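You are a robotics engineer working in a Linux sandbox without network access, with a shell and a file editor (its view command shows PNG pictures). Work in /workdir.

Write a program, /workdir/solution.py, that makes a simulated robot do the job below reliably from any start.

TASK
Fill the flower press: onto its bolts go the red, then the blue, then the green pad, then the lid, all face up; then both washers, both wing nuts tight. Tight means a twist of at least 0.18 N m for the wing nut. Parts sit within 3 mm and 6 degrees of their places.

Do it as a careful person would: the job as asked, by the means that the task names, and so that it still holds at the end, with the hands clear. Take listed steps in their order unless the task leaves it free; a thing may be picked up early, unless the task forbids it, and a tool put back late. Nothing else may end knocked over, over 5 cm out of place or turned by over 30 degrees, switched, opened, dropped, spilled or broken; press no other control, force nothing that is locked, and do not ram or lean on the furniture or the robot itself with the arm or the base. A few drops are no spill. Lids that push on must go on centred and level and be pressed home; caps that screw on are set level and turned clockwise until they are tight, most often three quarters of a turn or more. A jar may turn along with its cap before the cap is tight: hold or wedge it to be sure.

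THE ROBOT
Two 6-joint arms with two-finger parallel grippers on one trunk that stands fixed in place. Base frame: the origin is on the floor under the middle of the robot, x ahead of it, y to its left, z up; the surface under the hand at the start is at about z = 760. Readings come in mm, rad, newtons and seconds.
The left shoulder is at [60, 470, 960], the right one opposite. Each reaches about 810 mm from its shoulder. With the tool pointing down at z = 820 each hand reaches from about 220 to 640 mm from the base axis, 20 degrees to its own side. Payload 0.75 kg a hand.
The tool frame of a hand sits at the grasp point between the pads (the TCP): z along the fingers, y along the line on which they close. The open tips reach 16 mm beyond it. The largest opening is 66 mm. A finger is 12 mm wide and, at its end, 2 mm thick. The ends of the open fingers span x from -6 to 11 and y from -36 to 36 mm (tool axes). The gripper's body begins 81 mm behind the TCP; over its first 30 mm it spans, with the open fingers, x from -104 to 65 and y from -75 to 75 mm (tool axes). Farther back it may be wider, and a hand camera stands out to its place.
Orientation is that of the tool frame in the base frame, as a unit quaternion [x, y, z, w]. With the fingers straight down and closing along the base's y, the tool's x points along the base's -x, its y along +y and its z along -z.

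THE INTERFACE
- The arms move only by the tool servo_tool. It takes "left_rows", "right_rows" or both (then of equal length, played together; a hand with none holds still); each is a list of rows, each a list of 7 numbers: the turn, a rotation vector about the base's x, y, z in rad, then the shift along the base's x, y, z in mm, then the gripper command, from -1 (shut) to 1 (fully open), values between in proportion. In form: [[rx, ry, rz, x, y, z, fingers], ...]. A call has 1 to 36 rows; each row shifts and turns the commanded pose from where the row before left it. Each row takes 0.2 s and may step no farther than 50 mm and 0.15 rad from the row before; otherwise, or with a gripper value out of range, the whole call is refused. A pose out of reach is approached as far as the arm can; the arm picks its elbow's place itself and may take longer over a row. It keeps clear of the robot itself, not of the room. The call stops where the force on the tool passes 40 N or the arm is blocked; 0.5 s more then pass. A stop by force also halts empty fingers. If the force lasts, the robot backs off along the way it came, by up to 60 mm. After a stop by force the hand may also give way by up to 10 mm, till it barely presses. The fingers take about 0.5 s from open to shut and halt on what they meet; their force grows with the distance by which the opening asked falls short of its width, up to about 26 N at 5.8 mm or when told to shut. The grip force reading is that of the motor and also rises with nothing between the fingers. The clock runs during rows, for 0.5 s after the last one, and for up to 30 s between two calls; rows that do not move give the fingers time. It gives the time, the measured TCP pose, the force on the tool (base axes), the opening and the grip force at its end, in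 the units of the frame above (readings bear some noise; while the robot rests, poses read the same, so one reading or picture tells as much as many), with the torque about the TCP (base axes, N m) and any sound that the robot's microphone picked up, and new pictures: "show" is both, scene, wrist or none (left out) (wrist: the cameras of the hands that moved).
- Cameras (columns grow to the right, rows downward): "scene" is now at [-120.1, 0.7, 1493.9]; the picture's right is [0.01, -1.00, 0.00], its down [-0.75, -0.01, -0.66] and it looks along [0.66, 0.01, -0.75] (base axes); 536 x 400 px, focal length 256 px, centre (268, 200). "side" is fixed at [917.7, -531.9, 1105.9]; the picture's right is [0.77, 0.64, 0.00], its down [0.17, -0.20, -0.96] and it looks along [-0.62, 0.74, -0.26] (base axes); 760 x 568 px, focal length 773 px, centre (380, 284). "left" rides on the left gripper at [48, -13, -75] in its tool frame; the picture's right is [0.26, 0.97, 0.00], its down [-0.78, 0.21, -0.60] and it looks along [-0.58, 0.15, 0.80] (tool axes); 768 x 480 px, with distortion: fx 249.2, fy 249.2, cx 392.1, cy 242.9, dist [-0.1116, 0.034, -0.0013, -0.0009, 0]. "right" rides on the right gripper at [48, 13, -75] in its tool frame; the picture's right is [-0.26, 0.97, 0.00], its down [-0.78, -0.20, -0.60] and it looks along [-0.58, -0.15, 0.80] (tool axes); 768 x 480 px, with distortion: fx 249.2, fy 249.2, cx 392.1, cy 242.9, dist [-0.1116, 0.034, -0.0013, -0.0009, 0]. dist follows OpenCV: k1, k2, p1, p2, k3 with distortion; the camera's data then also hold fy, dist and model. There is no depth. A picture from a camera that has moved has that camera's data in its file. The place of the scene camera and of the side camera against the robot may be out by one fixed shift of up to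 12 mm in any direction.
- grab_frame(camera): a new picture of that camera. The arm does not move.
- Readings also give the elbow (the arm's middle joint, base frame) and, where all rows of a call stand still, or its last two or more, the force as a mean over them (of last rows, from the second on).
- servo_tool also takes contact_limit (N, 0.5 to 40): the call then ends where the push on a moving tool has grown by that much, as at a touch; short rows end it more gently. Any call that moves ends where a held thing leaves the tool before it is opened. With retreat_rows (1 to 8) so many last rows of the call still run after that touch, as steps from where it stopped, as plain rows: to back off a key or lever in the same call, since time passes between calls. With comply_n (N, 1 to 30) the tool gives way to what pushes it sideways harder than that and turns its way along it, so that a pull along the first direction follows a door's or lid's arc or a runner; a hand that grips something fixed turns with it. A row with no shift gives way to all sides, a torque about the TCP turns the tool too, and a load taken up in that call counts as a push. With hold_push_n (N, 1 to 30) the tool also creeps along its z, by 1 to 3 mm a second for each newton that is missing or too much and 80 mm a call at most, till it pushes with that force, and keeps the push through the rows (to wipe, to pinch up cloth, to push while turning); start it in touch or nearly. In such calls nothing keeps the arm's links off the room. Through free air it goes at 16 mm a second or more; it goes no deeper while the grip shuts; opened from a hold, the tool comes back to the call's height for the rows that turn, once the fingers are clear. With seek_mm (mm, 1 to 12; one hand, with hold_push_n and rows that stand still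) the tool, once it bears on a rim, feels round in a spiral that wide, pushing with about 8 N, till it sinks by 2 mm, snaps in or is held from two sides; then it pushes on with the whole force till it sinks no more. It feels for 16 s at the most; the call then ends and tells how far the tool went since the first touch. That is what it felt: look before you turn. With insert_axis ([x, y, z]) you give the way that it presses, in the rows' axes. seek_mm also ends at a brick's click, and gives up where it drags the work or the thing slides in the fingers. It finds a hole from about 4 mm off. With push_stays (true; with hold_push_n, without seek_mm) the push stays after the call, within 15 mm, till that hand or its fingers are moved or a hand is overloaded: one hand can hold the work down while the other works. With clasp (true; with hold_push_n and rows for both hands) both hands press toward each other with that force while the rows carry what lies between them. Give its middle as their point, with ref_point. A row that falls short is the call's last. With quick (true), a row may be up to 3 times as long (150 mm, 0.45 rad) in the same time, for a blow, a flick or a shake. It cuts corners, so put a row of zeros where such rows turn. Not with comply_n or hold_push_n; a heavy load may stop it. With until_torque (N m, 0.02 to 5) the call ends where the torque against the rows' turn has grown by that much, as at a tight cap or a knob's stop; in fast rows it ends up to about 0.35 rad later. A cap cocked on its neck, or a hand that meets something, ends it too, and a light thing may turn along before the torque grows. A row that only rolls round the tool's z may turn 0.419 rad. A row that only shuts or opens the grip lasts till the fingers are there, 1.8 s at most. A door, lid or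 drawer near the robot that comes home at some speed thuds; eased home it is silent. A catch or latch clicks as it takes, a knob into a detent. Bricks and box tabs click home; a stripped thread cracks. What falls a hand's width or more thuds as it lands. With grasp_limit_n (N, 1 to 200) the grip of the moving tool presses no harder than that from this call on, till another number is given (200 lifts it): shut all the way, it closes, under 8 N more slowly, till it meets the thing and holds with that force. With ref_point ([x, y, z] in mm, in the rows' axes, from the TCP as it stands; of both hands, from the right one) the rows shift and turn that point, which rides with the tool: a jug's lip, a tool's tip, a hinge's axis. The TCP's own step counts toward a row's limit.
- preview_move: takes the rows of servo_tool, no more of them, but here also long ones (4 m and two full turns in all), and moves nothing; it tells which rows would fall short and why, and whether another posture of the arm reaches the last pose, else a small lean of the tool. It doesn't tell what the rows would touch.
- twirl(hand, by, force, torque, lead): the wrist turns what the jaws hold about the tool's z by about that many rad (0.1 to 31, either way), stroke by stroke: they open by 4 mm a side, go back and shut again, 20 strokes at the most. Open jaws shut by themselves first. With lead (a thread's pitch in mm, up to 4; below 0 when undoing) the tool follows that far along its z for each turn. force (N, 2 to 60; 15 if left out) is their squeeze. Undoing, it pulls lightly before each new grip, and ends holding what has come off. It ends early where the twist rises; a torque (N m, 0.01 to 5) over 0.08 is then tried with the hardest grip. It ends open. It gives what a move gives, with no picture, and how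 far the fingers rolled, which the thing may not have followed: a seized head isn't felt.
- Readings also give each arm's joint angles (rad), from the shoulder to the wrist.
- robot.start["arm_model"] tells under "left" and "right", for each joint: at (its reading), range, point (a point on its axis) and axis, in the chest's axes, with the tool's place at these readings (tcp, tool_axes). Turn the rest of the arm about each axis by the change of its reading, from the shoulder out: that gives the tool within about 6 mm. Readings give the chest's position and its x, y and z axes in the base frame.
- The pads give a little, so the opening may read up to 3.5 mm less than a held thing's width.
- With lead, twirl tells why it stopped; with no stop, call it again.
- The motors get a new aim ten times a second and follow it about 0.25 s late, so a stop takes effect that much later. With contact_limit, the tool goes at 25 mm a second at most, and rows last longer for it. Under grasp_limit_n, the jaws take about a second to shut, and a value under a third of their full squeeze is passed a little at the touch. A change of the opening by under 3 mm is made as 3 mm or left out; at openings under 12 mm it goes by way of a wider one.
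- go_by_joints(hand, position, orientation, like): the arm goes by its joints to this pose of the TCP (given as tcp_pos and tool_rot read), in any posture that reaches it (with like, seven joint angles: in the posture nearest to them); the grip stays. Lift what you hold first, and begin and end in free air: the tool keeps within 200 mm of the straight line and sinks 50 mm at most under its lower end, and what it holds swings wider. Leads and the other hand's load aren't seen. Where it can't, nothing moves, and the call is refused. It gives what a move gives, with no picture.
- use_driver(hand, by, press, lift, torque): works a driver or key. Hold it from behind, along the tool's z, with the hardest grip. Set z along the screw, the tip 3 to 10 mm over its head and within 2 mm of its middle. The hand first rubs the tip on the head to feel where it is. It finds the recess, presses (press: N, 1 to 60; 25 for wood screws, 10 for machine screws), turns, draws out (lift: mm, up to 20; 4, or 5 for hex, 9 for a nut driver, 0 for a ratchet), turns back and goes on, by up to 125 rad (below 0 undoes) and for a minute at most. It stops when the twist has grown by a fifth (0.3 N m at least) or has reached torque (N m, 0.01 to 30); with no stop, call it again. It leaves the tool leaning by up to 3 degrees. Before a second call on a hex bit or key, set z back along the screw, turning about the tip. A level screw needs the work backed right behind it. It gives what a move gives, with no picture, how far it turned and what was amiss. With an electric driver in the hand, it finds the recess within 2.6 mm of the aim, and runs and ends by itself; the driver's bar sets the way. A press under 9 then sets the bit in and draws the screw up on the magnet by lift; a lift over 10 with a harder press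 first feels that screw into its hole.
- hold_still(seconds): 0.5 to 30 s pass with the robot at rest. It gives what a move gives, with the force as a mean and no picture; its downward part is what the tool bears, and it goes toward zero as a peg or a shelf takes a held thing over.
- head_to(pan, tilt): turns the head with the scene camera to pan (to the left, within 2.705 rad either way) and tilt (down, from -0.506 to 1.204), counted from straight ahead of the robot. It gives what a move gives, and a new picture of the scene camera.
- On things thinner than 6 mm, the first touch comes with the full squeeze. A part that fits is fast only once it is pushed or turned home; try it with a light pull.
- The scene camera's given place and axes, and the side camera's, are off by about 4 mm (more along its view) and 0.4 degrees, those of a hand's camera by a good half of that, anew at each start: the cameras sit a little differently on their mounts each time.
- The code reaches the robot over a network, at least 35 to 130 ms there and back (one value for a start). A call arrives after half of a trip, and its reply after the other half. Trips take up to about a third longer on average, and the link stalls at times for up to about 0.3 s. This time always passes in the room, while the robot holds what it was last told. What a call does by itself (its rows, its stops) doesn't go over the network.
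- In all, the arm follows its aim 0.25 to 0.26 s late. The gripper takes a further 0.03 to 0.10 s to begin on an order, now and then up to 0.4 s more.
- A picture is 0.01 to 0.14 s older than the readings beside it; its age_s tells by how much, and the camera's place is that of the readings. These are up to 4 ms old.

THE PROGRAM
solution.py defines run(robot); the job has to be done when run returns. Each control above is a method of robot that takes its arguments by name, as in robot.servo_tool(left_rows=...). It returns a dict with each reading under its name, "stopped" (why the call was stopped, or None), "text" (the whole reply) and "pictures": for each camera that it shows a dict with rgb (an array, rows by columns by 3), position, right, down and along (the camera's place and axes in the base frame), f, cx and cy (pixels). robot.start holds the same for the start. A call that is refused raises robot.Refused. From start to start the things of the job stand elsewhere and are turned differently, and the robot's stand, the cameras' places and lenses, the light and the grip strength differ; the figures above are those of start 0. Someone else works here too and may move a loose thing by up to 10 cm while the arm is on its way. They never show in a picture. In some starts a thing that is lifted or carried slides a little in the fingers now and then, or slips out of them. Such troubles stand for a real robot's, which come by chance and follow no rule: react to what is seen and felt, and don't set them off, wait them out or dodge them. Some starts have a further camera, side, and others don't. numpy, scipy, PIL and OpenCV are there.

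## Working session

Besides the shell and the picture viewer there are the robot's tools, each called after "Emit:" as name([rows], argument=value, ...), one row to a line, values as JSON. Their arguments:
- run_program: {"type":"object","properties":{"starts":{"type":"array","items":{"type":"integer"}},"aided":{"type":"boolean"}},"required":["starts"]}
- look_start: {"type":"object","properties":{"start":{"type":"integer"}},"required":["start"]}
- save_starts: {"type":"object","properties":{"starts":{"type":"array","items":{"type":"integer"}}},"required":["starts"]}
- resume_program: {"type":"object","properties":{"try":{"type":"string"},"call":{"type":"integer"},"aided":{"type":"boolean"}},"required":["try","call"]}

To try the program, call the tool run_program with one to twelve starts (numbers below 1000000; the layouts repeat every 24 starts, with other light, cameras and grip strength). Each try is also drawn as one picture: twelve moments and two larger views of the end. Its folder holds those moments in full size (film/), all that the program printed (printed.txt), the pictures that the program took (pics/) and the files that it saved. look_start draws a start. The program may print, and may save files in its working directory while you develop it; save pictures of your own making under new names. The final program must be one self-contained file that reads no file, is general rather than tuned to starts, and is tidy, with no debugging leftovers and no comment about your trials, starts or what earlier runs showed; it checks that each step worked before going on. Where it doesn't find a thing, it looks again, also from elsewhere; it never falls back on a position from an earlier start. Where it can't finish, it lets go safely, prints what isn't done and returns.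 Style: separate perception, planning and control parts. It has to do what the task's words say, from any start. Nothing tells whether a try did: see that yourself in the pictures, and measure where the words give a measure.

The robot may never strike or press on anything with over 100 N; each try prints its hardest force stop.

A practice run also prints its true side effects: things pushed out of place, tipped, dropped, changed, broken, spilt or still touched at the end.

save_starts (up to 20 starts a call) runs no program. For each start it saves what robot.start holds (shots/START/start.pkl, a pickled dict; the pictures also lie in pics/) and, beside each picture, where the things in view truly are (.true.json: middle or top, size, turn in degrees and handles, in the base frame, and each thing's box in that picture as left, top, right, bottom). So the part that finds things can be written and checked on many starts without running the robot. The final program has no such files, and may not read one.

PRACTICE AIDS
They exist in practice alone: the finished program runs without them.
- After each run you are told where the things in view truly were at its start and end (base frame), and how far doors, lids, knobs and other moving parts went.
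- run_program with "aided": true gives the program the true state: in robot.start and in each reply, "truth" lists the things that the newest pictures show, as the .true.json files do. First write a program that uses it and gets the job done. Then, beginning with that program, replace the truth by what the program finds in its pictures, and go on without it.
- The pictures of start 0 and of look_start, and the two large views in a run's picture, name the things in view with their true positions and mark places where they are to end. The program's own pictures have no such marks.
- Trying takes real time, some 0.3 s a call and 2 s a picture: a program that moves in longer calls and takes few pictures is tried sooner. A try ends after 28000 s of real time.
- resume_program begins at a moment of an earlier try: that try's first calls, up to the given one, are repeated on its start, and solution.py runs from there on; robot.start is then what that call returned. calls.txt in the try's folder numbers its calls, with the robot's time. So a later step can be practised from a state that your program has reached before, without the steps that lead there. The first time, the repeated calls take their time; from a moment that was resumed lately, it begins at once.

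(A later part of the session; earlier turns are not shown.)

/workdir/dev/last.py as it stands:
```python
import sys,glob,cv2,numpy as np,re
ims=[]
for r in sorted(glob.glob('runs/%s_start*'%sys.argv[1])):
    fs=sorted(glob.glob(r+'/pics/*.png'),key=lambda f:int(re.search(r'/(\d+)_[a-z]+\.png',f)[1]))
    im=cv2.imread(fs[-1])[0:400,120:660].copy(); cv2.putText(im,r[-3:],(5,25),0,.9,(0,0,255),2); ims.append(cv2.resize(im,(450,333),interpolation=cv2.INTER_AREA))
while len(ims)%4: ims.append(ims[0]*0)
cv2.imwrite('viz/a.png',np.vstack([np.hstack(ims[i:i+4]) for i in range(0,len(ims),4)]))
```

View /workdir/viz/a.png

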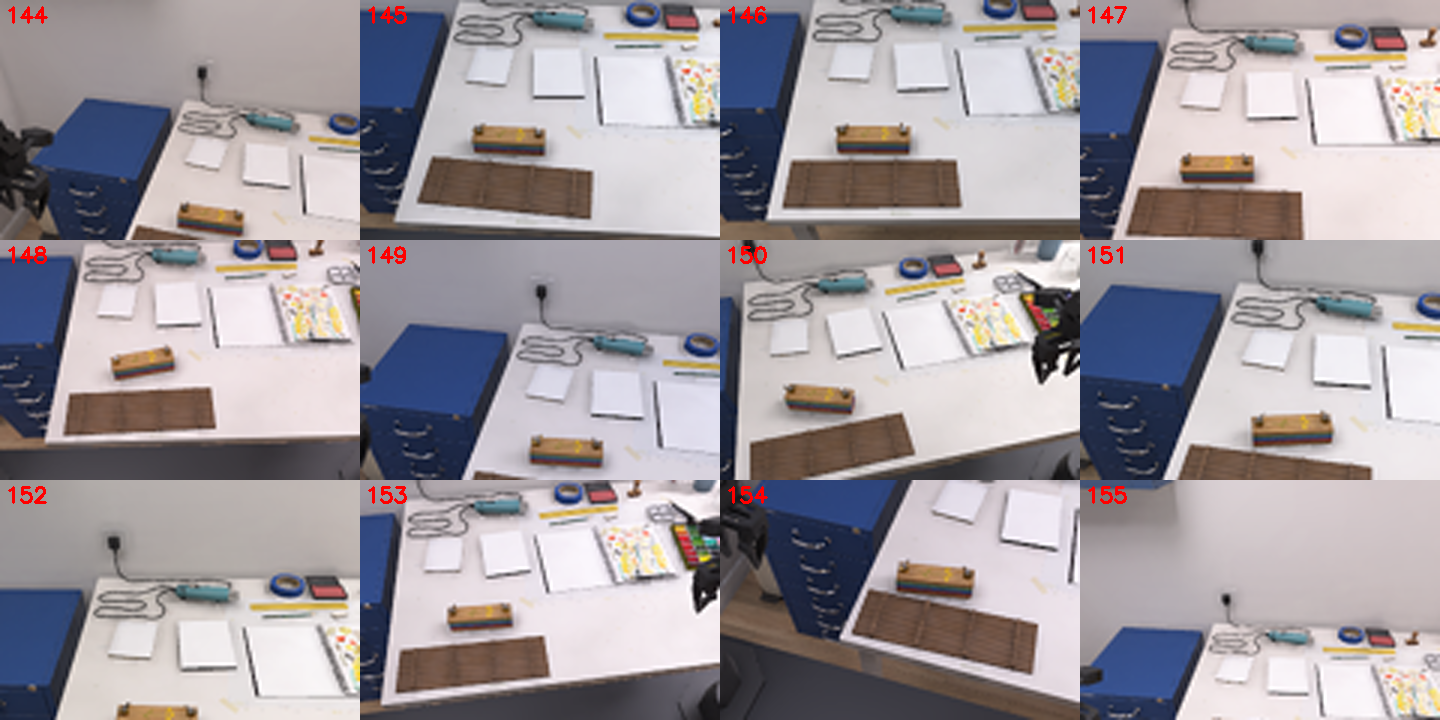

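Emit:
run_program(starts=[156,157,158,159,160,161,162,163,164,165,166,167])

```text
start 156: the program ran to its end; ended at 1581 s after 804 calls; force stops 0; side effects: none; picture: runs/047_start156/film.png
truly, at the start (base frame, mm): flower press base middle [439.0, 100.0, 794.0], turned -92.0 degrees; poppy pad middle [284.0, -4.0, 777.0], turned -89.0 degrees; cornflower pad middle [358.0, 212.0, 777.0], turned -89.0 degrees; blotter pad middle [280.0, 210.0, 777.0], turned -89.0 degrees; flower press lid middle [452.0, -35.0, 774.0], turned 177.0 degrees; thick washer middle [466.0, 219.0, 763.0], turned -97.0 degrees; thick washer middle [461.0, -167.0, 763.0], turned 112.0 degrees; wing nut middle [525.0, 200.0, 766.0], turned -44.0 degrees; wing nut middle [308.0, -144.0, 766.0], turned -13.0 degrees; drying board middle [321.0, 104.0, 766.0], turned -89.0 degrees; sketchbook cover middle [699.0, -240.0, 762.0], turned to 180.0 degrees (shut 0.0, open 180.0)
truly, at the end (base frame, mm): flower press base middle [440.0, 21.0, 794.0], turned -84.0 degrees; poppy pad middle [440.0, 22.0, 778.0], turned -84.0 degrees; cornflower pad middle [441.0, 20.0, 787.0], turned 96.0 degrees; blotter pad middle [441.0, 21.0, 796.0], turned 97.0 degrees; flower press lid middle [440.0, 21.0, 807.0], turned 97.0 degrees; thick washer middle [432.0, 94.0, 816.0], turned -151.0 degrees; thick washer middle [449.0, -52.0, 816.0], turned 73.0 degrees; wing nut middle [432.0, 94.0, 829.0], turned -57.0 degrees; wing nut middle [448.0, -53.0, 829.0], turned 49.0 degrees; round brush middle [564.0, -475.0, 775.0], turned 90.0 degrees; drying board middle [321.0, 103.0, 766.0], turned -89.0 degrees
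truly, parts that move: sketchbook cover turns from 0 (shut) to 180 (open) degrees: 180 at the start, 180 to 180 on the way, 180 at the end; painted page turns from 0 (shut) to 180 (open) degrees: -0 at the start, -0 to -0 on the way, -0 at the end
Setback in 'put the blue pad on': the press is no longer where it was
Setback in 'stand the wing nuts up': stopped in row 4 (right hand): the held thing left the tool; the commanded pose is now the measured one
Setback in 'slide the press back to its place': the press can't be slid back
Setback in 'slide the press back to its place': the press can't be slid back
Setback in 'slide the press back to its place': the press can't be slid back
Setback in 'slide the press back to its place': the press can't be slid back
Setback in 'slide the press back to its place': the press can't be slid back
Setback in 'slide the press back to its place': the press can't be slid back
Setback in 'slide the press back to its place': the press can't be slid back
Setback in 'slide the press back to its place': the press can't be slid back
Setback in 'slide the press back to its place': the press can't be slid back
Setback in 'slide the press back to its place': the press can't be slid back
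Not done: slide the press back to its place

start 157: the program ran to its end; ended at 2076 s after 1007 calls; force stops 0; side effects: none; picture: runs/047_start157/film.png
truly, at the start (base frame, mm): flower press base middle [500.0, 62.0, 794.0], turned -95.0 degrees; poppy pad middle [332.0, -35.0, 777.0], turned -92.0 degrees; cornflower pad middle [418.0, 176.0, 777.0], turned -92.0 degrees; blotter pad middle [340.0, 179.0, 777.0], turned -92.0 degrees; flower press lid middle [410.0, -38.0, 779.0], turned -92.0 degrees; thick washer middle [482.0, -67.0, 763.0], turned 120.0 degrees; thick washer middle [492.0, -136.0, 763.0], turned -100.0 degrees; wing nut middle [635.0, 190.0, 766.0], turned -13.0 degrees; wing nut middle [486.0, -174.0, 766.0], turned 8.0 degrees; drying board middle [375.0, 71.0, 766.0], turned -92.0 degrees
truly, at the end (base frame, mm): flower press base middle [491.0, 56.0, 794.0], turned -93.0 degrees; poppy pad middle [491.0, 56.0, 778.0], turned -93.0 degrees; cornflower pad middle [492.0, 55.0, 787.0], turned 87.0 degrees; blotter pad middle [490.0, 56.0, 796.0], turned 87.0 degrees; flower press lid middle [491.0, 57.0, 807.0], turned -93.0 degrees; thick washer middle [495.0, 131.0, 816.0], turned 146.0 degrees; thick washer middle [487.0, -17.0, 816.0], turned -161.0 degrees; wing nut middle [495.0, 130.0, 829.0], turned -49.0 degrees; wing nut middle [487.0, -17.0, 829.0], turned -131.0 degrees; round brush middle [614.0, -525.0, 775.0], turned 90.0 degrees; drying board middle [375.0, 71.0, 766.0], turned -92.0 degrees
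truly, parts that move: sketchbook cover turns from 0 (shut) to 180 (open) degrees: 180 at the start, 180 to 180 on the way, 180 at the end; painted page turns from 0 (shut) to 180 (open) degrees: -0 at the start, -0 to -0 on the way, -0 at the end
Setback in 'tighten the right wing nut': the wing nut is no longer where it was
Setback in 'tighten the right wing nut': the fingers missed the nut's hub
The press is filled and both wing nuts are tight.

start 158: the program ran to its end; ended at 1669 s after 843 calls; force stops 0; side effects: none; picture: runs/047_start158/film.png
truly, at the start (base frame, mm): flower press base middle [471.0, 103.0, 794.0], turned -77.0 degrees; poppy pad middle [281.0, 6.0, 777.0], turned -90.0 degrees; cornflower pad middle [361.0, 220.0, 777.0], turned -90.0 degrees; blotter pad middle [283.0, 220.0, 777.0], turned -90.0 degrees; flower press lid middle [359.0, 6.0, 779.0], turned -90.0 degrees; thick washer middle [444.0, 250.0, 763.0], turned -156.0 degrees; thick washer middle [339.0, -178.0, 763.0], turned -81.0 degrees; wing nut middle [535.0, 285.0, 766.0], turned -154.0 degrees; wing nut middle [476.0, -52.0, 766.0], turned -168.0 degrees; drying board middle [321.0, 113.0, 766.0], turned -90.0 degrees
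truly, at the end (base frame, mm): flower press base middle [469.0, 105.0, 794.0], turned -79.0 degrees; poppy pad middle [469.0, 105.0, 778.0], turned -79.0 degrees; cornflower pad middle [469.0, 104.0, 787.0], turned 101.0 degrees; blotter pad middle [470.0, 105.0, 796.0], turned 101.0 degrees; flower press lid middle [469.0, 104.0, 807.0], turned -79.0 degrees; thick washer middle [455.0, 177.0, 816.0], turned 155.0 degrees; thick washer middle [483.0, 32.0, 816.0], turned -161.0 degrees; wing nut middle [455.0, 178.0, 829.0], turned -42.0 degrees; wing nut middle [483.0, 32.0, 829.0], turned 45.0 degrees; round brush middle [564.0, -475.0, 775.0], turned 90.0 degrees; drying board middle [321.0, 113.0, 766.0], turned -90.0 degrees
truly, parts that move: sketchbook cover turns from 0 (shut) to 180 (open) degrees: 180 at the start, 180 to 180 on the way, 180 at the end; painted page turns from 0 (shut) to 180 (open) degrees: -0 at the start, -0 to -0 on the way, -0 at the end
Setback in 'put the left washer on': the washer is no longer where it was
The press is filled and both wing nuts are tight.

start 159: the program ran to its end; ended at 1947 s after 973 calls; force stops 0; side effects: none; picture: runs/047_start159/film.png
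truly, at the start (base frame, mm): flower press base middle [519.0, 52.0, 794.0], turned -96.0 degrees; poppy pad middle [338.0, -45.0, 777.0], turned -90.0 degrees; cornflower pad middle [416.0, 169.0, 777.0], turned -90.0 degrees; blotter pad middle [338.0, 169.0, 777.0], turned -90.0 degrees; flower press lid middle [487.0, -199.0, 766.0], turned -3.0 degrees; thick washer middle [510.0, 191.0, 763.0], turned 158.0 degrees; thick washer middle [385.0, -183.0, 763.0], turned -133.0 degrees; wing nut middle [662.0, 231.0, 766.0], turned -170.0 degrees; wing nut middle [504.0, -140.0, 766.0], turned 6.0 degrees; drying board middle [377.0, 62.0, 766.0], turned -90.0 degrees
truly, at the end (base frame, mm): flower press base middle [518.0, 52.0, 794.0], turned -98.0 degrees; poppy pad middle [518.0, 51.0, 778.0], turned -98.0 degrees; cornflower pad middle [518.0, 51.0, 787.0], turned 82.0 degrees; blotter pad middle [518.0, 51.0, 796.0], turned 82.0 degrees; flower press lid middle [518.0, 51.0, 807.0], turned 81.0 degrees; thick washer middle [529.0, 125.0, 816.0], turned 163.0 degrees; thick washer middle [508.0, -22.0, 816.0], turned 165.0 degrees; wing nut middle [529.0, 125.0, 829.0], turned -38.0 degrees; wing nut middle [507.0, -22.0, 829.0], turned -151.0 degrees; round brush middle [614.0, -525.0, 775.0], turned 90.0 degrees; drying board middle [377.0, 62.0, 766.0], turned -90.0 degrees
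truly, parts that move: sketchbook cover turns from 0 (shut) to 180 (open) degrees: 180 at the start, 180 to 180 on the way, 180 at the end; painted page turns from 0 (shut) to 180 (open) degrees: -0 at the start, -0 to -0 on the way, -0 at the end; top art cabinet drawer slides from 0 (shut) to 415 (open) mm: 0 at the start, 0 to 0 on the way, 0 at the end
Setback in 'stand the wing nuts up': the wing nut is no longer where it was
The press is filled and both wing nuts are tight.

start 160: the program ran to its end; ended at 1356 s after 714 calls; force stops 0; side effects: none; picture: runs/047_start160/film.png
truly, at the start (base frame, mm): flower press base middle [465.0, 73.0, 794.0], turned -86.0 degrees; poppy pad middle [280.0, -14.0, 777.0], turned -91.0 degrees; cornflower pad middle [363.0, 198.0, 777.0], turned -91.0 degrees; blotter pad middle [285.0, 200.0, 777.0], turned -91.0 degrees; flower press lid middle [345.0, -84.0, 778.0], turned 91.0 degrees; thick washer middle [449.0, 213.0, 763.0], turned 32.0 degrees; thick washer middle [469.0, -173.0, 763.0], turned -88.0 degrees; wing nut middle [475.0, 279.0, 766.0], turned 97.0 degrees; wing nut middle [428.0, -80.0, 766.0], turned 110.0 degrees; drying board middle [321.0, 92.0, 766.0], turned -91.0 degrees; sketchbook cover middle [699.0, -240.0, 762.0], turned to 180.0 degrees (shut 0.0, open 180.0); round brush middle [564.0, -475.0, 775.0], turned 90.0 degrees
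truly, at the end (base frame, mm): flower press base middle [467.0, 78.0, 794.0], turned -85.0 degrees; poppy pad middle [467.0, 77.0, 778.0], turned -85.0 degrees; cornflower pad middle [467.0, 78.0, 787.0], turned 95.0 degrees; blotter pad middle [467.0, 78.0, 796.0], turned 95.0 degrees; flower press lid middle [467.0, 79.0, 807.0], turned 95.0 degrees; thick washer middle [461.0, 152.0, 816.0], turned 27.0 degrees; thick washer middle [474.0, 5.0, 816.0], turned -17.0 degrees; wing nut middle [461.0, 152.0, 829.0], turned -54.0 degrees; wing nut middle [474.0, 4.0, 829.0], turned -114.0 degrees; round brush middle [564.0, -475.0, 775.0], turned 90.0 degrees; drying board middle [321.0, 92.0, 766.0], turned -91.0 degrees
truly, parts that move: sketchbook cover turns from 0 (shut) to 180 (open) degrees: 180 at the start, 180 to 180 on the way, 180 at the end; painted page turns from 0 (shut) to 180 (open) degrees: -0 at the start, -0 to -0 on the way, -0 at the end
The press is filled and both wing nuts are tight.

start 161: the program ran to its end; ended at 1512 s after 795 calls; force stops 0; side effects: none; picture: runs/047_start161/film.png
truly, at the start (base frame, mm): flower press base middle [490.0, 60.0, 794.0], turned -93.0 degrees; poppy pad middle [338.0, -45.0, 777.0], turned -90.0 degrees; cornflower pad middle [416.0, 169.0, 777.0], turned -90.0 degrees; blotter pad middle [338.0, 169.0, 777.0], turned -90.0 degrees; flower press lid middle [416.0, -45.0, 779.0], turned -90.0 degrees; thick washer middle [508.0, 208.0, 763.0], turned 74.0 degrees; thick washer middle [507.0, -132.0, 763.0], turned -173.0 degrees; wing nut middle [577.0, 234.0, 766.0], turned 21.0 degrees; wing nut middle [484.0, -203.0, 766.0], turned -23.0 degrees; drying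 board middle [377.0, 62.0, 766.0], turned -90.0 degrees; sketchbook cover middle [749.0, -290.0, 762.0], turned to 180.0 degrees (shut 0.0, open 180.0)
truly, at the end (base frame, mm): flower press base middle [490.0, 61.0, 794.0], turned -94.0 degrees; poppy pad middle [490.0, 61.0, 778.0], turned -94.0 degrees; cornflower pad middle [489.0, 60.0, 787.0], turned 87.0 degrees; blotter pad middle [491.0, 62.0, 796.0], turned 87.0 degrees; flower press lid middle [491.0, 62.0, 807.0], turned -94.0 degrees; thick washer middle [495.0, 135.0, 816.0], turned 80.0 degrees; thick washer middle [486.0, -12.0, 816.0], turned -130.0 degrees; wing nut middle [495.0, 135.0, 829.0], turned 140.0 degrees; wing nut middle [485.0, -13.0, 829.0], turned -130.0 degrees; round brush middle [614.0, -525.0, 775.0], turned 90.0 degrees
truly, parts that move: sketchbook cover turns from 0 (shut) to 180 (open) degrees: 180 at the start, 180 to 180 on the way, 180 at the end; painted page turns from 0 (shut) to 180 (open) degrees: -0 at the start, -0 to -0 on the way, -0 at the end
The press is filled and both wing nuts are tight.

start 162: the program ran to its end; ended at 1722 s after 874 calls; force stops 0; side effects: none; picture: runs/047_start162/film.png
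truly, at the start (base frame, mm): flower press base middle [448.0, 72.0, 794.0], turned -78.0 degrees; poppy pad middle [282.0, -65.0, 777.0], turned -89.0 degrees; cornflower pad middle [357.0, 150.0, 777.0], turned -89.0 degrees; blotter pad middle [279.0, 149.0, 777.0], turned -89.0 degrees; flower press lid middle [360.0, -64.0, 779.0], turned -89.0 degrees; thick washer middle [445.0, 199.0, 763.0], turned -75.0 degrees; thick washer middle [401.0, -200.0, 763.0], turned 13.0 degrees; wing nut middle [591.0, 12.0, 766.0], turned 155.0 degrees; wing nut middle [446.0, -96.0, 766.0], turned -15.0 degrees; drying board middle [319.0, 42.0, 766.0], turned -89.0 degrees
truly, at the end (base frame, mm): flower press base middle [446.0, 75.0, 794.0], turned -78.0 degrees; poppy pad middle [446.0, 74.0, 778.0], turned -78.0 degrees; cornflower pad middle [447.0, 74.0, 787.0], turned 102.0 degrees; blotter pad middle [446.0, 75.0, 796.0], turned 102.0 degrees; flower press lid middle [446.0, 76.0, 807.0], turned -78.0 degrees; thick washer middle [431.0, 147.0, 816.0], turned -34.0 degrees; thick washer middle [462.0, 3.0, 816.0], turned -36.0 degrees; wing nut middle [431.0, 147.0, 829.0], turned -36.0 degrees; wing nut middle [462.0, 2.0, 829.0], turned -130.0 degrees; round brush middle [564.0, -525.0, 775.0], turned 90.0 degrees
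truly, parts that move: sketchbook cover turns from 0 (shut) to 180 (open) degrees: 180 at the start, 180 to 180 on the way, 180 at the end; painted page turns from 0 (shut) to 180 (open) degrees: -0 at the start, -0 to -0 on the way, -0 at the end
Setback in 'tighten the left wing nut': the wing nut is no longer where it was
The press is filled and both wing nuts are tight.

start 163: the program ran to its end; ended at 1826 s after 950 calls; force stops 0; side effects: none; picture: runs/047_start163/film.png
truly, at the start (base frame, mm): flower press base middle [452.0, 117.0, 794.0], turned -81.0 degrees; poppy pad middle [289.0, -25.0, 777.0], turned -90.0 degrees; cornflower pad middle [366.0, 189.0, 777.0], turned -90.0 degrees; blotter pad middle [288.0, 189.0, 777.0], turned -90.0 degrees; flower press lid middle [367.0, -25.0, 779.0], turned -90.0 degrees; thick washer middle [435.0, 255.0, 763.0], turned -80.0 degrees; thick washer middle [427.0, -76.0, 763.0], turned -99.0 degrees; wing nut middle [501.0, 280.0, 766.0], turned -139.0 degrees; wing nut middle [352.0, -168.0, 766.0], turned -31.0 degrees; drying board middle [328.0, 82.0, 766.0], turned -90.0 degrees
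truly, at the end (base frame, mm): flower press base middle [454.0, 122.0, 794.0], turned -80.0 degrees; poppy pad middle [454.0, 122.0, 778.0], turned -80.0 degrees; cornflower pad middle [454.0, 122.0, 787.0], turned 100.0 degrees; blotter pad middle [454.0, 123.0, 796.0], turned 100.0 degrees; flower press lid middle [453.0, 122.0, 807.0], turned -80.0 degrees; thick washer middle [441.0, 195.0, 816.0], turned -72.0 degrees; thick washer middle [466.0, 50.0, 816.0], turned -149.0 degrees; wing nut middle [441.0, 195.0, 829.0], turned -51.0 degrees; wing nut middle [466.0, 50.0, 829.0], turned -136.0 degrees; round brush middle [564.0, -475.0, 775.0], turned 90.0 degrees; drying board middle [328.0, 82.0, 766.0], turned -90.0 degrees
truly, parts that move: sketchbook cover turns from 0 (shut) to 180 (open) degrees: 180 at the start, 180 to 180 on the way, 180 at the end; painted page turns from 0 (shut) to 180 (open) degrees: -0 at the start, -0 to -0 on the way, -0 at the end
Setback in 'slide the press back to its place': the press is no longer where it was
The press is filled and both wing nuts are tight.

start 164: the program ran to its end; ended at 1907 s after 908 calls; force stops 0; side effects: none; picture: runs/047_start164/film.png
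truly, at the start (base frame, mm): flower press base middle [442.0, 112.0, 794.0], turned -90.0 degrees; poppy pad middle [280.0, -31.0, 777.0], turned -92.0 degrees; cornflower pad middle [364.0, 181.0, 777.0], turned -92.0 degrees; blotter pad middle [286.0, 183.0, 777.0], turned -92.0 degrees; flower press lid middle [386.0, -134.0, 775.0], turned 89.0 degrees; thick washer middle [431.0, 241.0, 763.0], turned 8.0 degrees; thick washer middle [443.0, -154.0, 763.0], turned -137.0 degrees; wing nut middle [544.0, 128.0, 766.0], turned 124.0 degrees; wing nut middle [452.0, -77.0, 766.0], turned 53.0 degrees; drying board middle [322.0, 75.0, 766.0], turned -92.0 degrees
truly, at the end (base frame, mm): flower press base middle [441.0, 129.0, 794.0], turned -95.0 degrees; poppy pad middle [441.0, 129.0, 778.0], turned -95.0 degrees; cornflower pad middle [441.0, 129.0, 787.0], turned 85.0 degrees; blotter pad middle [442.0, 130.0, 796.0], turned 85.0 degrees; flower press lid middle [441.0, 129.0, 807.0], turned 85.0 degrees; thick washer middle [447.0, 202.0, 816.0], turned 48.0 degrees; thick washer middle [435.0, 56.0, 816.0], turned 169.0 degrees; wing nut middle [447.0, 203.0, 829.0], turned 145.0 degrees; wing nut middle [434.0, 56.0, 829.0], turned -122.0 degrees; round brush middle [564.0, -475.0, 775.0], turned 90.0 degrees; drying board middle [322.0, 75.0, 766.0], turned -92.0 degrees
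truly, parts that move: sketchbook cover turns from 0 (shut) to 180 (open) degrees: 180 at the start, 180 to 180 on the way, 180 at the end; painted page turns from 0 (shut) to 180 (open) degrees: -0 at the start, -0 to -0 on the way, -0 at the end
Setback in 'put the lid on': the press is no longer where it was
Setback in 'stand the wing nuts up': the wing nut is no longer where it was
The press is filled and both wing nuts are tight.

start 165: the program ran to its end; ended at 1868 s after 1005 calls; force stops 0; side effects: none; picture: runs/047_start165/film.png
truly, at the start (base frame, mm): flower press base middle [445.0, 69.0, 794.0], turned -99.0 degrees; poppy pad middle [278.0, 6.0, 777.0], turned -91.0 degrees; cornflower pad middle [359.0, 219.0, 777.0], turned -91.0 degrees; blotter pad middle [281.0, 220.0, 777.0], turned -91.0 degrees; flower press lid middle [356.0, 5.0, 779.0], turned -91.0 degrees; thick washer middle [469.0, 213.0, 763.0], turned -102.0 degrees; thick washer middle [460.0, -55.0, 763.0], turned 130.0 degrees; wing nut middle [649.0, 198.0, 766.0], turned -23.0 degrees; wing nut middle [457.0, -127.0, 766.0], turned -129.0 degrees; drying board middle [318.0, 112.0, 766.0], turned -91.0 degrees; sketchbook cover middle [699.0, -240.0, 762.0], turned to 180.0 degrees (shut 0.0, open 180.0); round brush middle [564.0, -475.0, 775.0], turned 90.0 degrees; sketch block middle [775.0, 190.0, 764.0], turned -95.0 degrees
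truly, at the end (base frame, mm): flower press base middle [445.0, 69.0, 794.0], turned -99.0 degrees; poppy pad middle [445.0, 69.0, 778.0], turned -99.0 degrees; cornflower pad middle [446.0, 68.0, 787.0], turned 81.0 degrees; blotter pad middle [445.0, 68.0, 796.0], turned 81.0 degrees; flower press lid middle [445.0, 68.0, 807.0], turned -99.0 degrees; thick washer middle [457.0, 141.0, 816.0], turned -106.0 degrees; thick washer middle [434.0, -4.0, 816.0], turned 118.0 degrees; wing nut middle [457.0, 142.0, 829.0], turned -114.0 degrees; wing nut middle [434.0, -4.0, 829.0], turned 39.0 degrees; round brush middle [564.0, -475.0, 775.0], turned 90.0 degrees; drying board middle [318.0, 112.0, 766.0], turned -91.0 degrees
truly, parts that move: sketchbook cover turns from 0 (shut) to 180 (open) degrees: 180 at the start, 180 to 180 on the way, 180 at the end; painted page turns from 0 (shut) to 180 (open) degrees: -0 at the start, -0 to -0 on the way, -0 at the end
The press is filled and both wing nuts are tight.

start 166: the program ran to its end; ended at 1455 s after 740 calls; force stops 0; side effects: none; picture: runs/047_start166/film.png
truly, at the start (base frame, mm): flower press base middle [463.0, 115.0, 794.0], turned -91.0 degrees; poppy pad middle [288.0, 5.0, 777.0], turned -90.0 degrees; cornflower pad middle [366.0, 219.0, 777.0], turned -90.0 degrees; blotter pad middle [288.0, 219.0, 777.0], turned -90.0 degrees; flower press lid middle [407.0, -183.0, 766.0], turned 159.0 degrees; thick washer middle [468.0, 246.0, 763.0], turned -94.0 degrees; thick washer middle [424.0, -3.0, 763.0], turned -82.0 degrees; wing nut middle [579.0, 265.0, 766.0], turned 13.0 degrees; wing nut middle [462.0, -60.0, 766.0], turned -89.0 degrees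; drying board middle [327.0, 112.0, 766.0], turned -90.0 degrees; sketchbook cover middle [699.0, -240.0, 762.0], turned to 180.0 degrees (shut 0.0, open 180.0)
truly, at the end (base frame, mm): flower press base middle [459.0, 119.0, 794.0], turned -92.0 degrees; poppy pad middle [458.0, 118.0, 778.0], turned -92.0 degrees; cornflower pad middle [459.0, 118.0, 787.0], turned 88.0 degrees; blotter pad middle [459.0, 118.0, 796.0], turned 88.0 degrees; flower press lid middle [459.0, 118.0, 807.0], turned 88.0 degrees; thick washer middle [461.0, 192.0, 816.0], turned -56.0 degrees; thick washer middle [456.0, 45.0, 816.0], turned 20.0 degrees; wing nut middle [461.0, 193.0, 829.0], turned 133.0 degrees; wing nut middle [456.0, 45.0, 829.0], turned -142.0 degrees; round brush middle [564.0, -475.0, 775.0], turned 90.0 degrees; drying board middle [327.0, 112.0, 766.0], turned -90.0 degrees
truly, parts that move: sketchbook cover turns from 0 (shut) to 180 (open) degrees: 180 at the start, 180 to 180 on the way, 180 at the end; painted page turns from 0 (shut) to 180 (open) degrees: -0 at the start, -0 to -0 on the way, -0 at the end
The press is filled and both wing nuts are tight.

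start 167: the program ran to its end; ended at 1600 s after 833 calls; force stops 0; side effects: none; picture: runs/047_start167/film.png
truly, at the start (base frame, mm): flower press base middle [465.0, 71.0, 794.0], turned -82.0 degrees; poppy pad middle [292.0, -66.0, 777.0], turned -91.0 degrees; cornflower pad middle [372.0, 148.0, 777.0], turned -91.0 degrees; blotter pad middle [294.0, 148.0, 777.0], turned -91.0 degrees; flower press lid middle [370.0, -66.0, 779.0], turned -91.0 degrees; thick washer middle [454.0, 192.0, 763.0], turned -103.0 degrees; thick washer middle [473.0, -116.0, 763.0], turned -172.0 degrees; wing nut middle [590.0, 296.0, 766.0], turned -79.0 degrees; wing nut middle [470.0, -200.0, 766.0], turned -178.0 degrees; drying board middle [332.0, 41.0, 766.0], turned -91.0 degrees
truly, at the end (base frame, mm): flower press base middle [468.0, 73.0, 794.0], turned -82.0 degrees; poppy pad middle [467.0, 73.0, 778.0], turned -82.0 degrees; cornflower pad middle [467.0, 74.0, 787.0], turned 98.0 degrees; blotter pad middle [468.0, 73.0, 796.0], turned 98.0 degrees; flower press lid middle [467.0, 73.0, 807.0], turned -82.0 degrees; thick washer middle [457.0, 146.0, 816.0], turned -59.0 degrees; thick washer middle [478.0, 0.0, 816.0], turned 151.0 degrees; wing nut middle [458.0, 146.0, 829.0], turned -52.0 degrees; wing nut middle [477.0, -1.0, 829.0], turned 70.0 degrees; round brush middle [564.0, -475.0, 775.0], turned 90.0 degrees
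truly, parts that move: sketchbook cover turns from 0 (shut) to 180 (open) degrees: 180 at the start, 180 to 180 on the way, 180 at the end; painted page turns from 0 (shut) to 180 (open) degrees: -0 at the start, -0 to -0 on the way, -0 at the end; top art cabinet drawer slides from 0 (shut) to 415 (open) mm: 0 at the start, 0 to 0 on the way, 0 at the end
The press is filled and both wing nuts are tight.
```

```bash
cd /workdir; md5sum solution.py; python3 dev/last.py 047; python3 -c "
import cv2,numpy as np
im=cv2.imread('runs/047_start156/film.png')
t=[]
for r in range(3):
    for c in range(4):
        f=im[r*200:(r+1)*200,c*320:(c+1)*320]
        g=cv2.resize(f[50:140,100:220],None,fx=3,fy=3,interpolation=cv2.INTER_CUBIC); g[:18,:50]=f[:18,:50]; t.append(g)
cv2.imwrite('viz/b.png',np.vstack([np.hstack(t[i:i+4]) for i in (0,4,8)]))
"; tail -5 runs/047_start156/calls.txt; ls runs/047_start156/pics | wc -l
```

```text
7cf584ed0ff4420113ecdea50e31925c  solution.py
800 1563.3 s grab_frame
801 1565.5 s servo_tool
802 1568.2 s servo_tool
803 1576.1 s servo_tool
804 1581.3 s servo_tool
262
```

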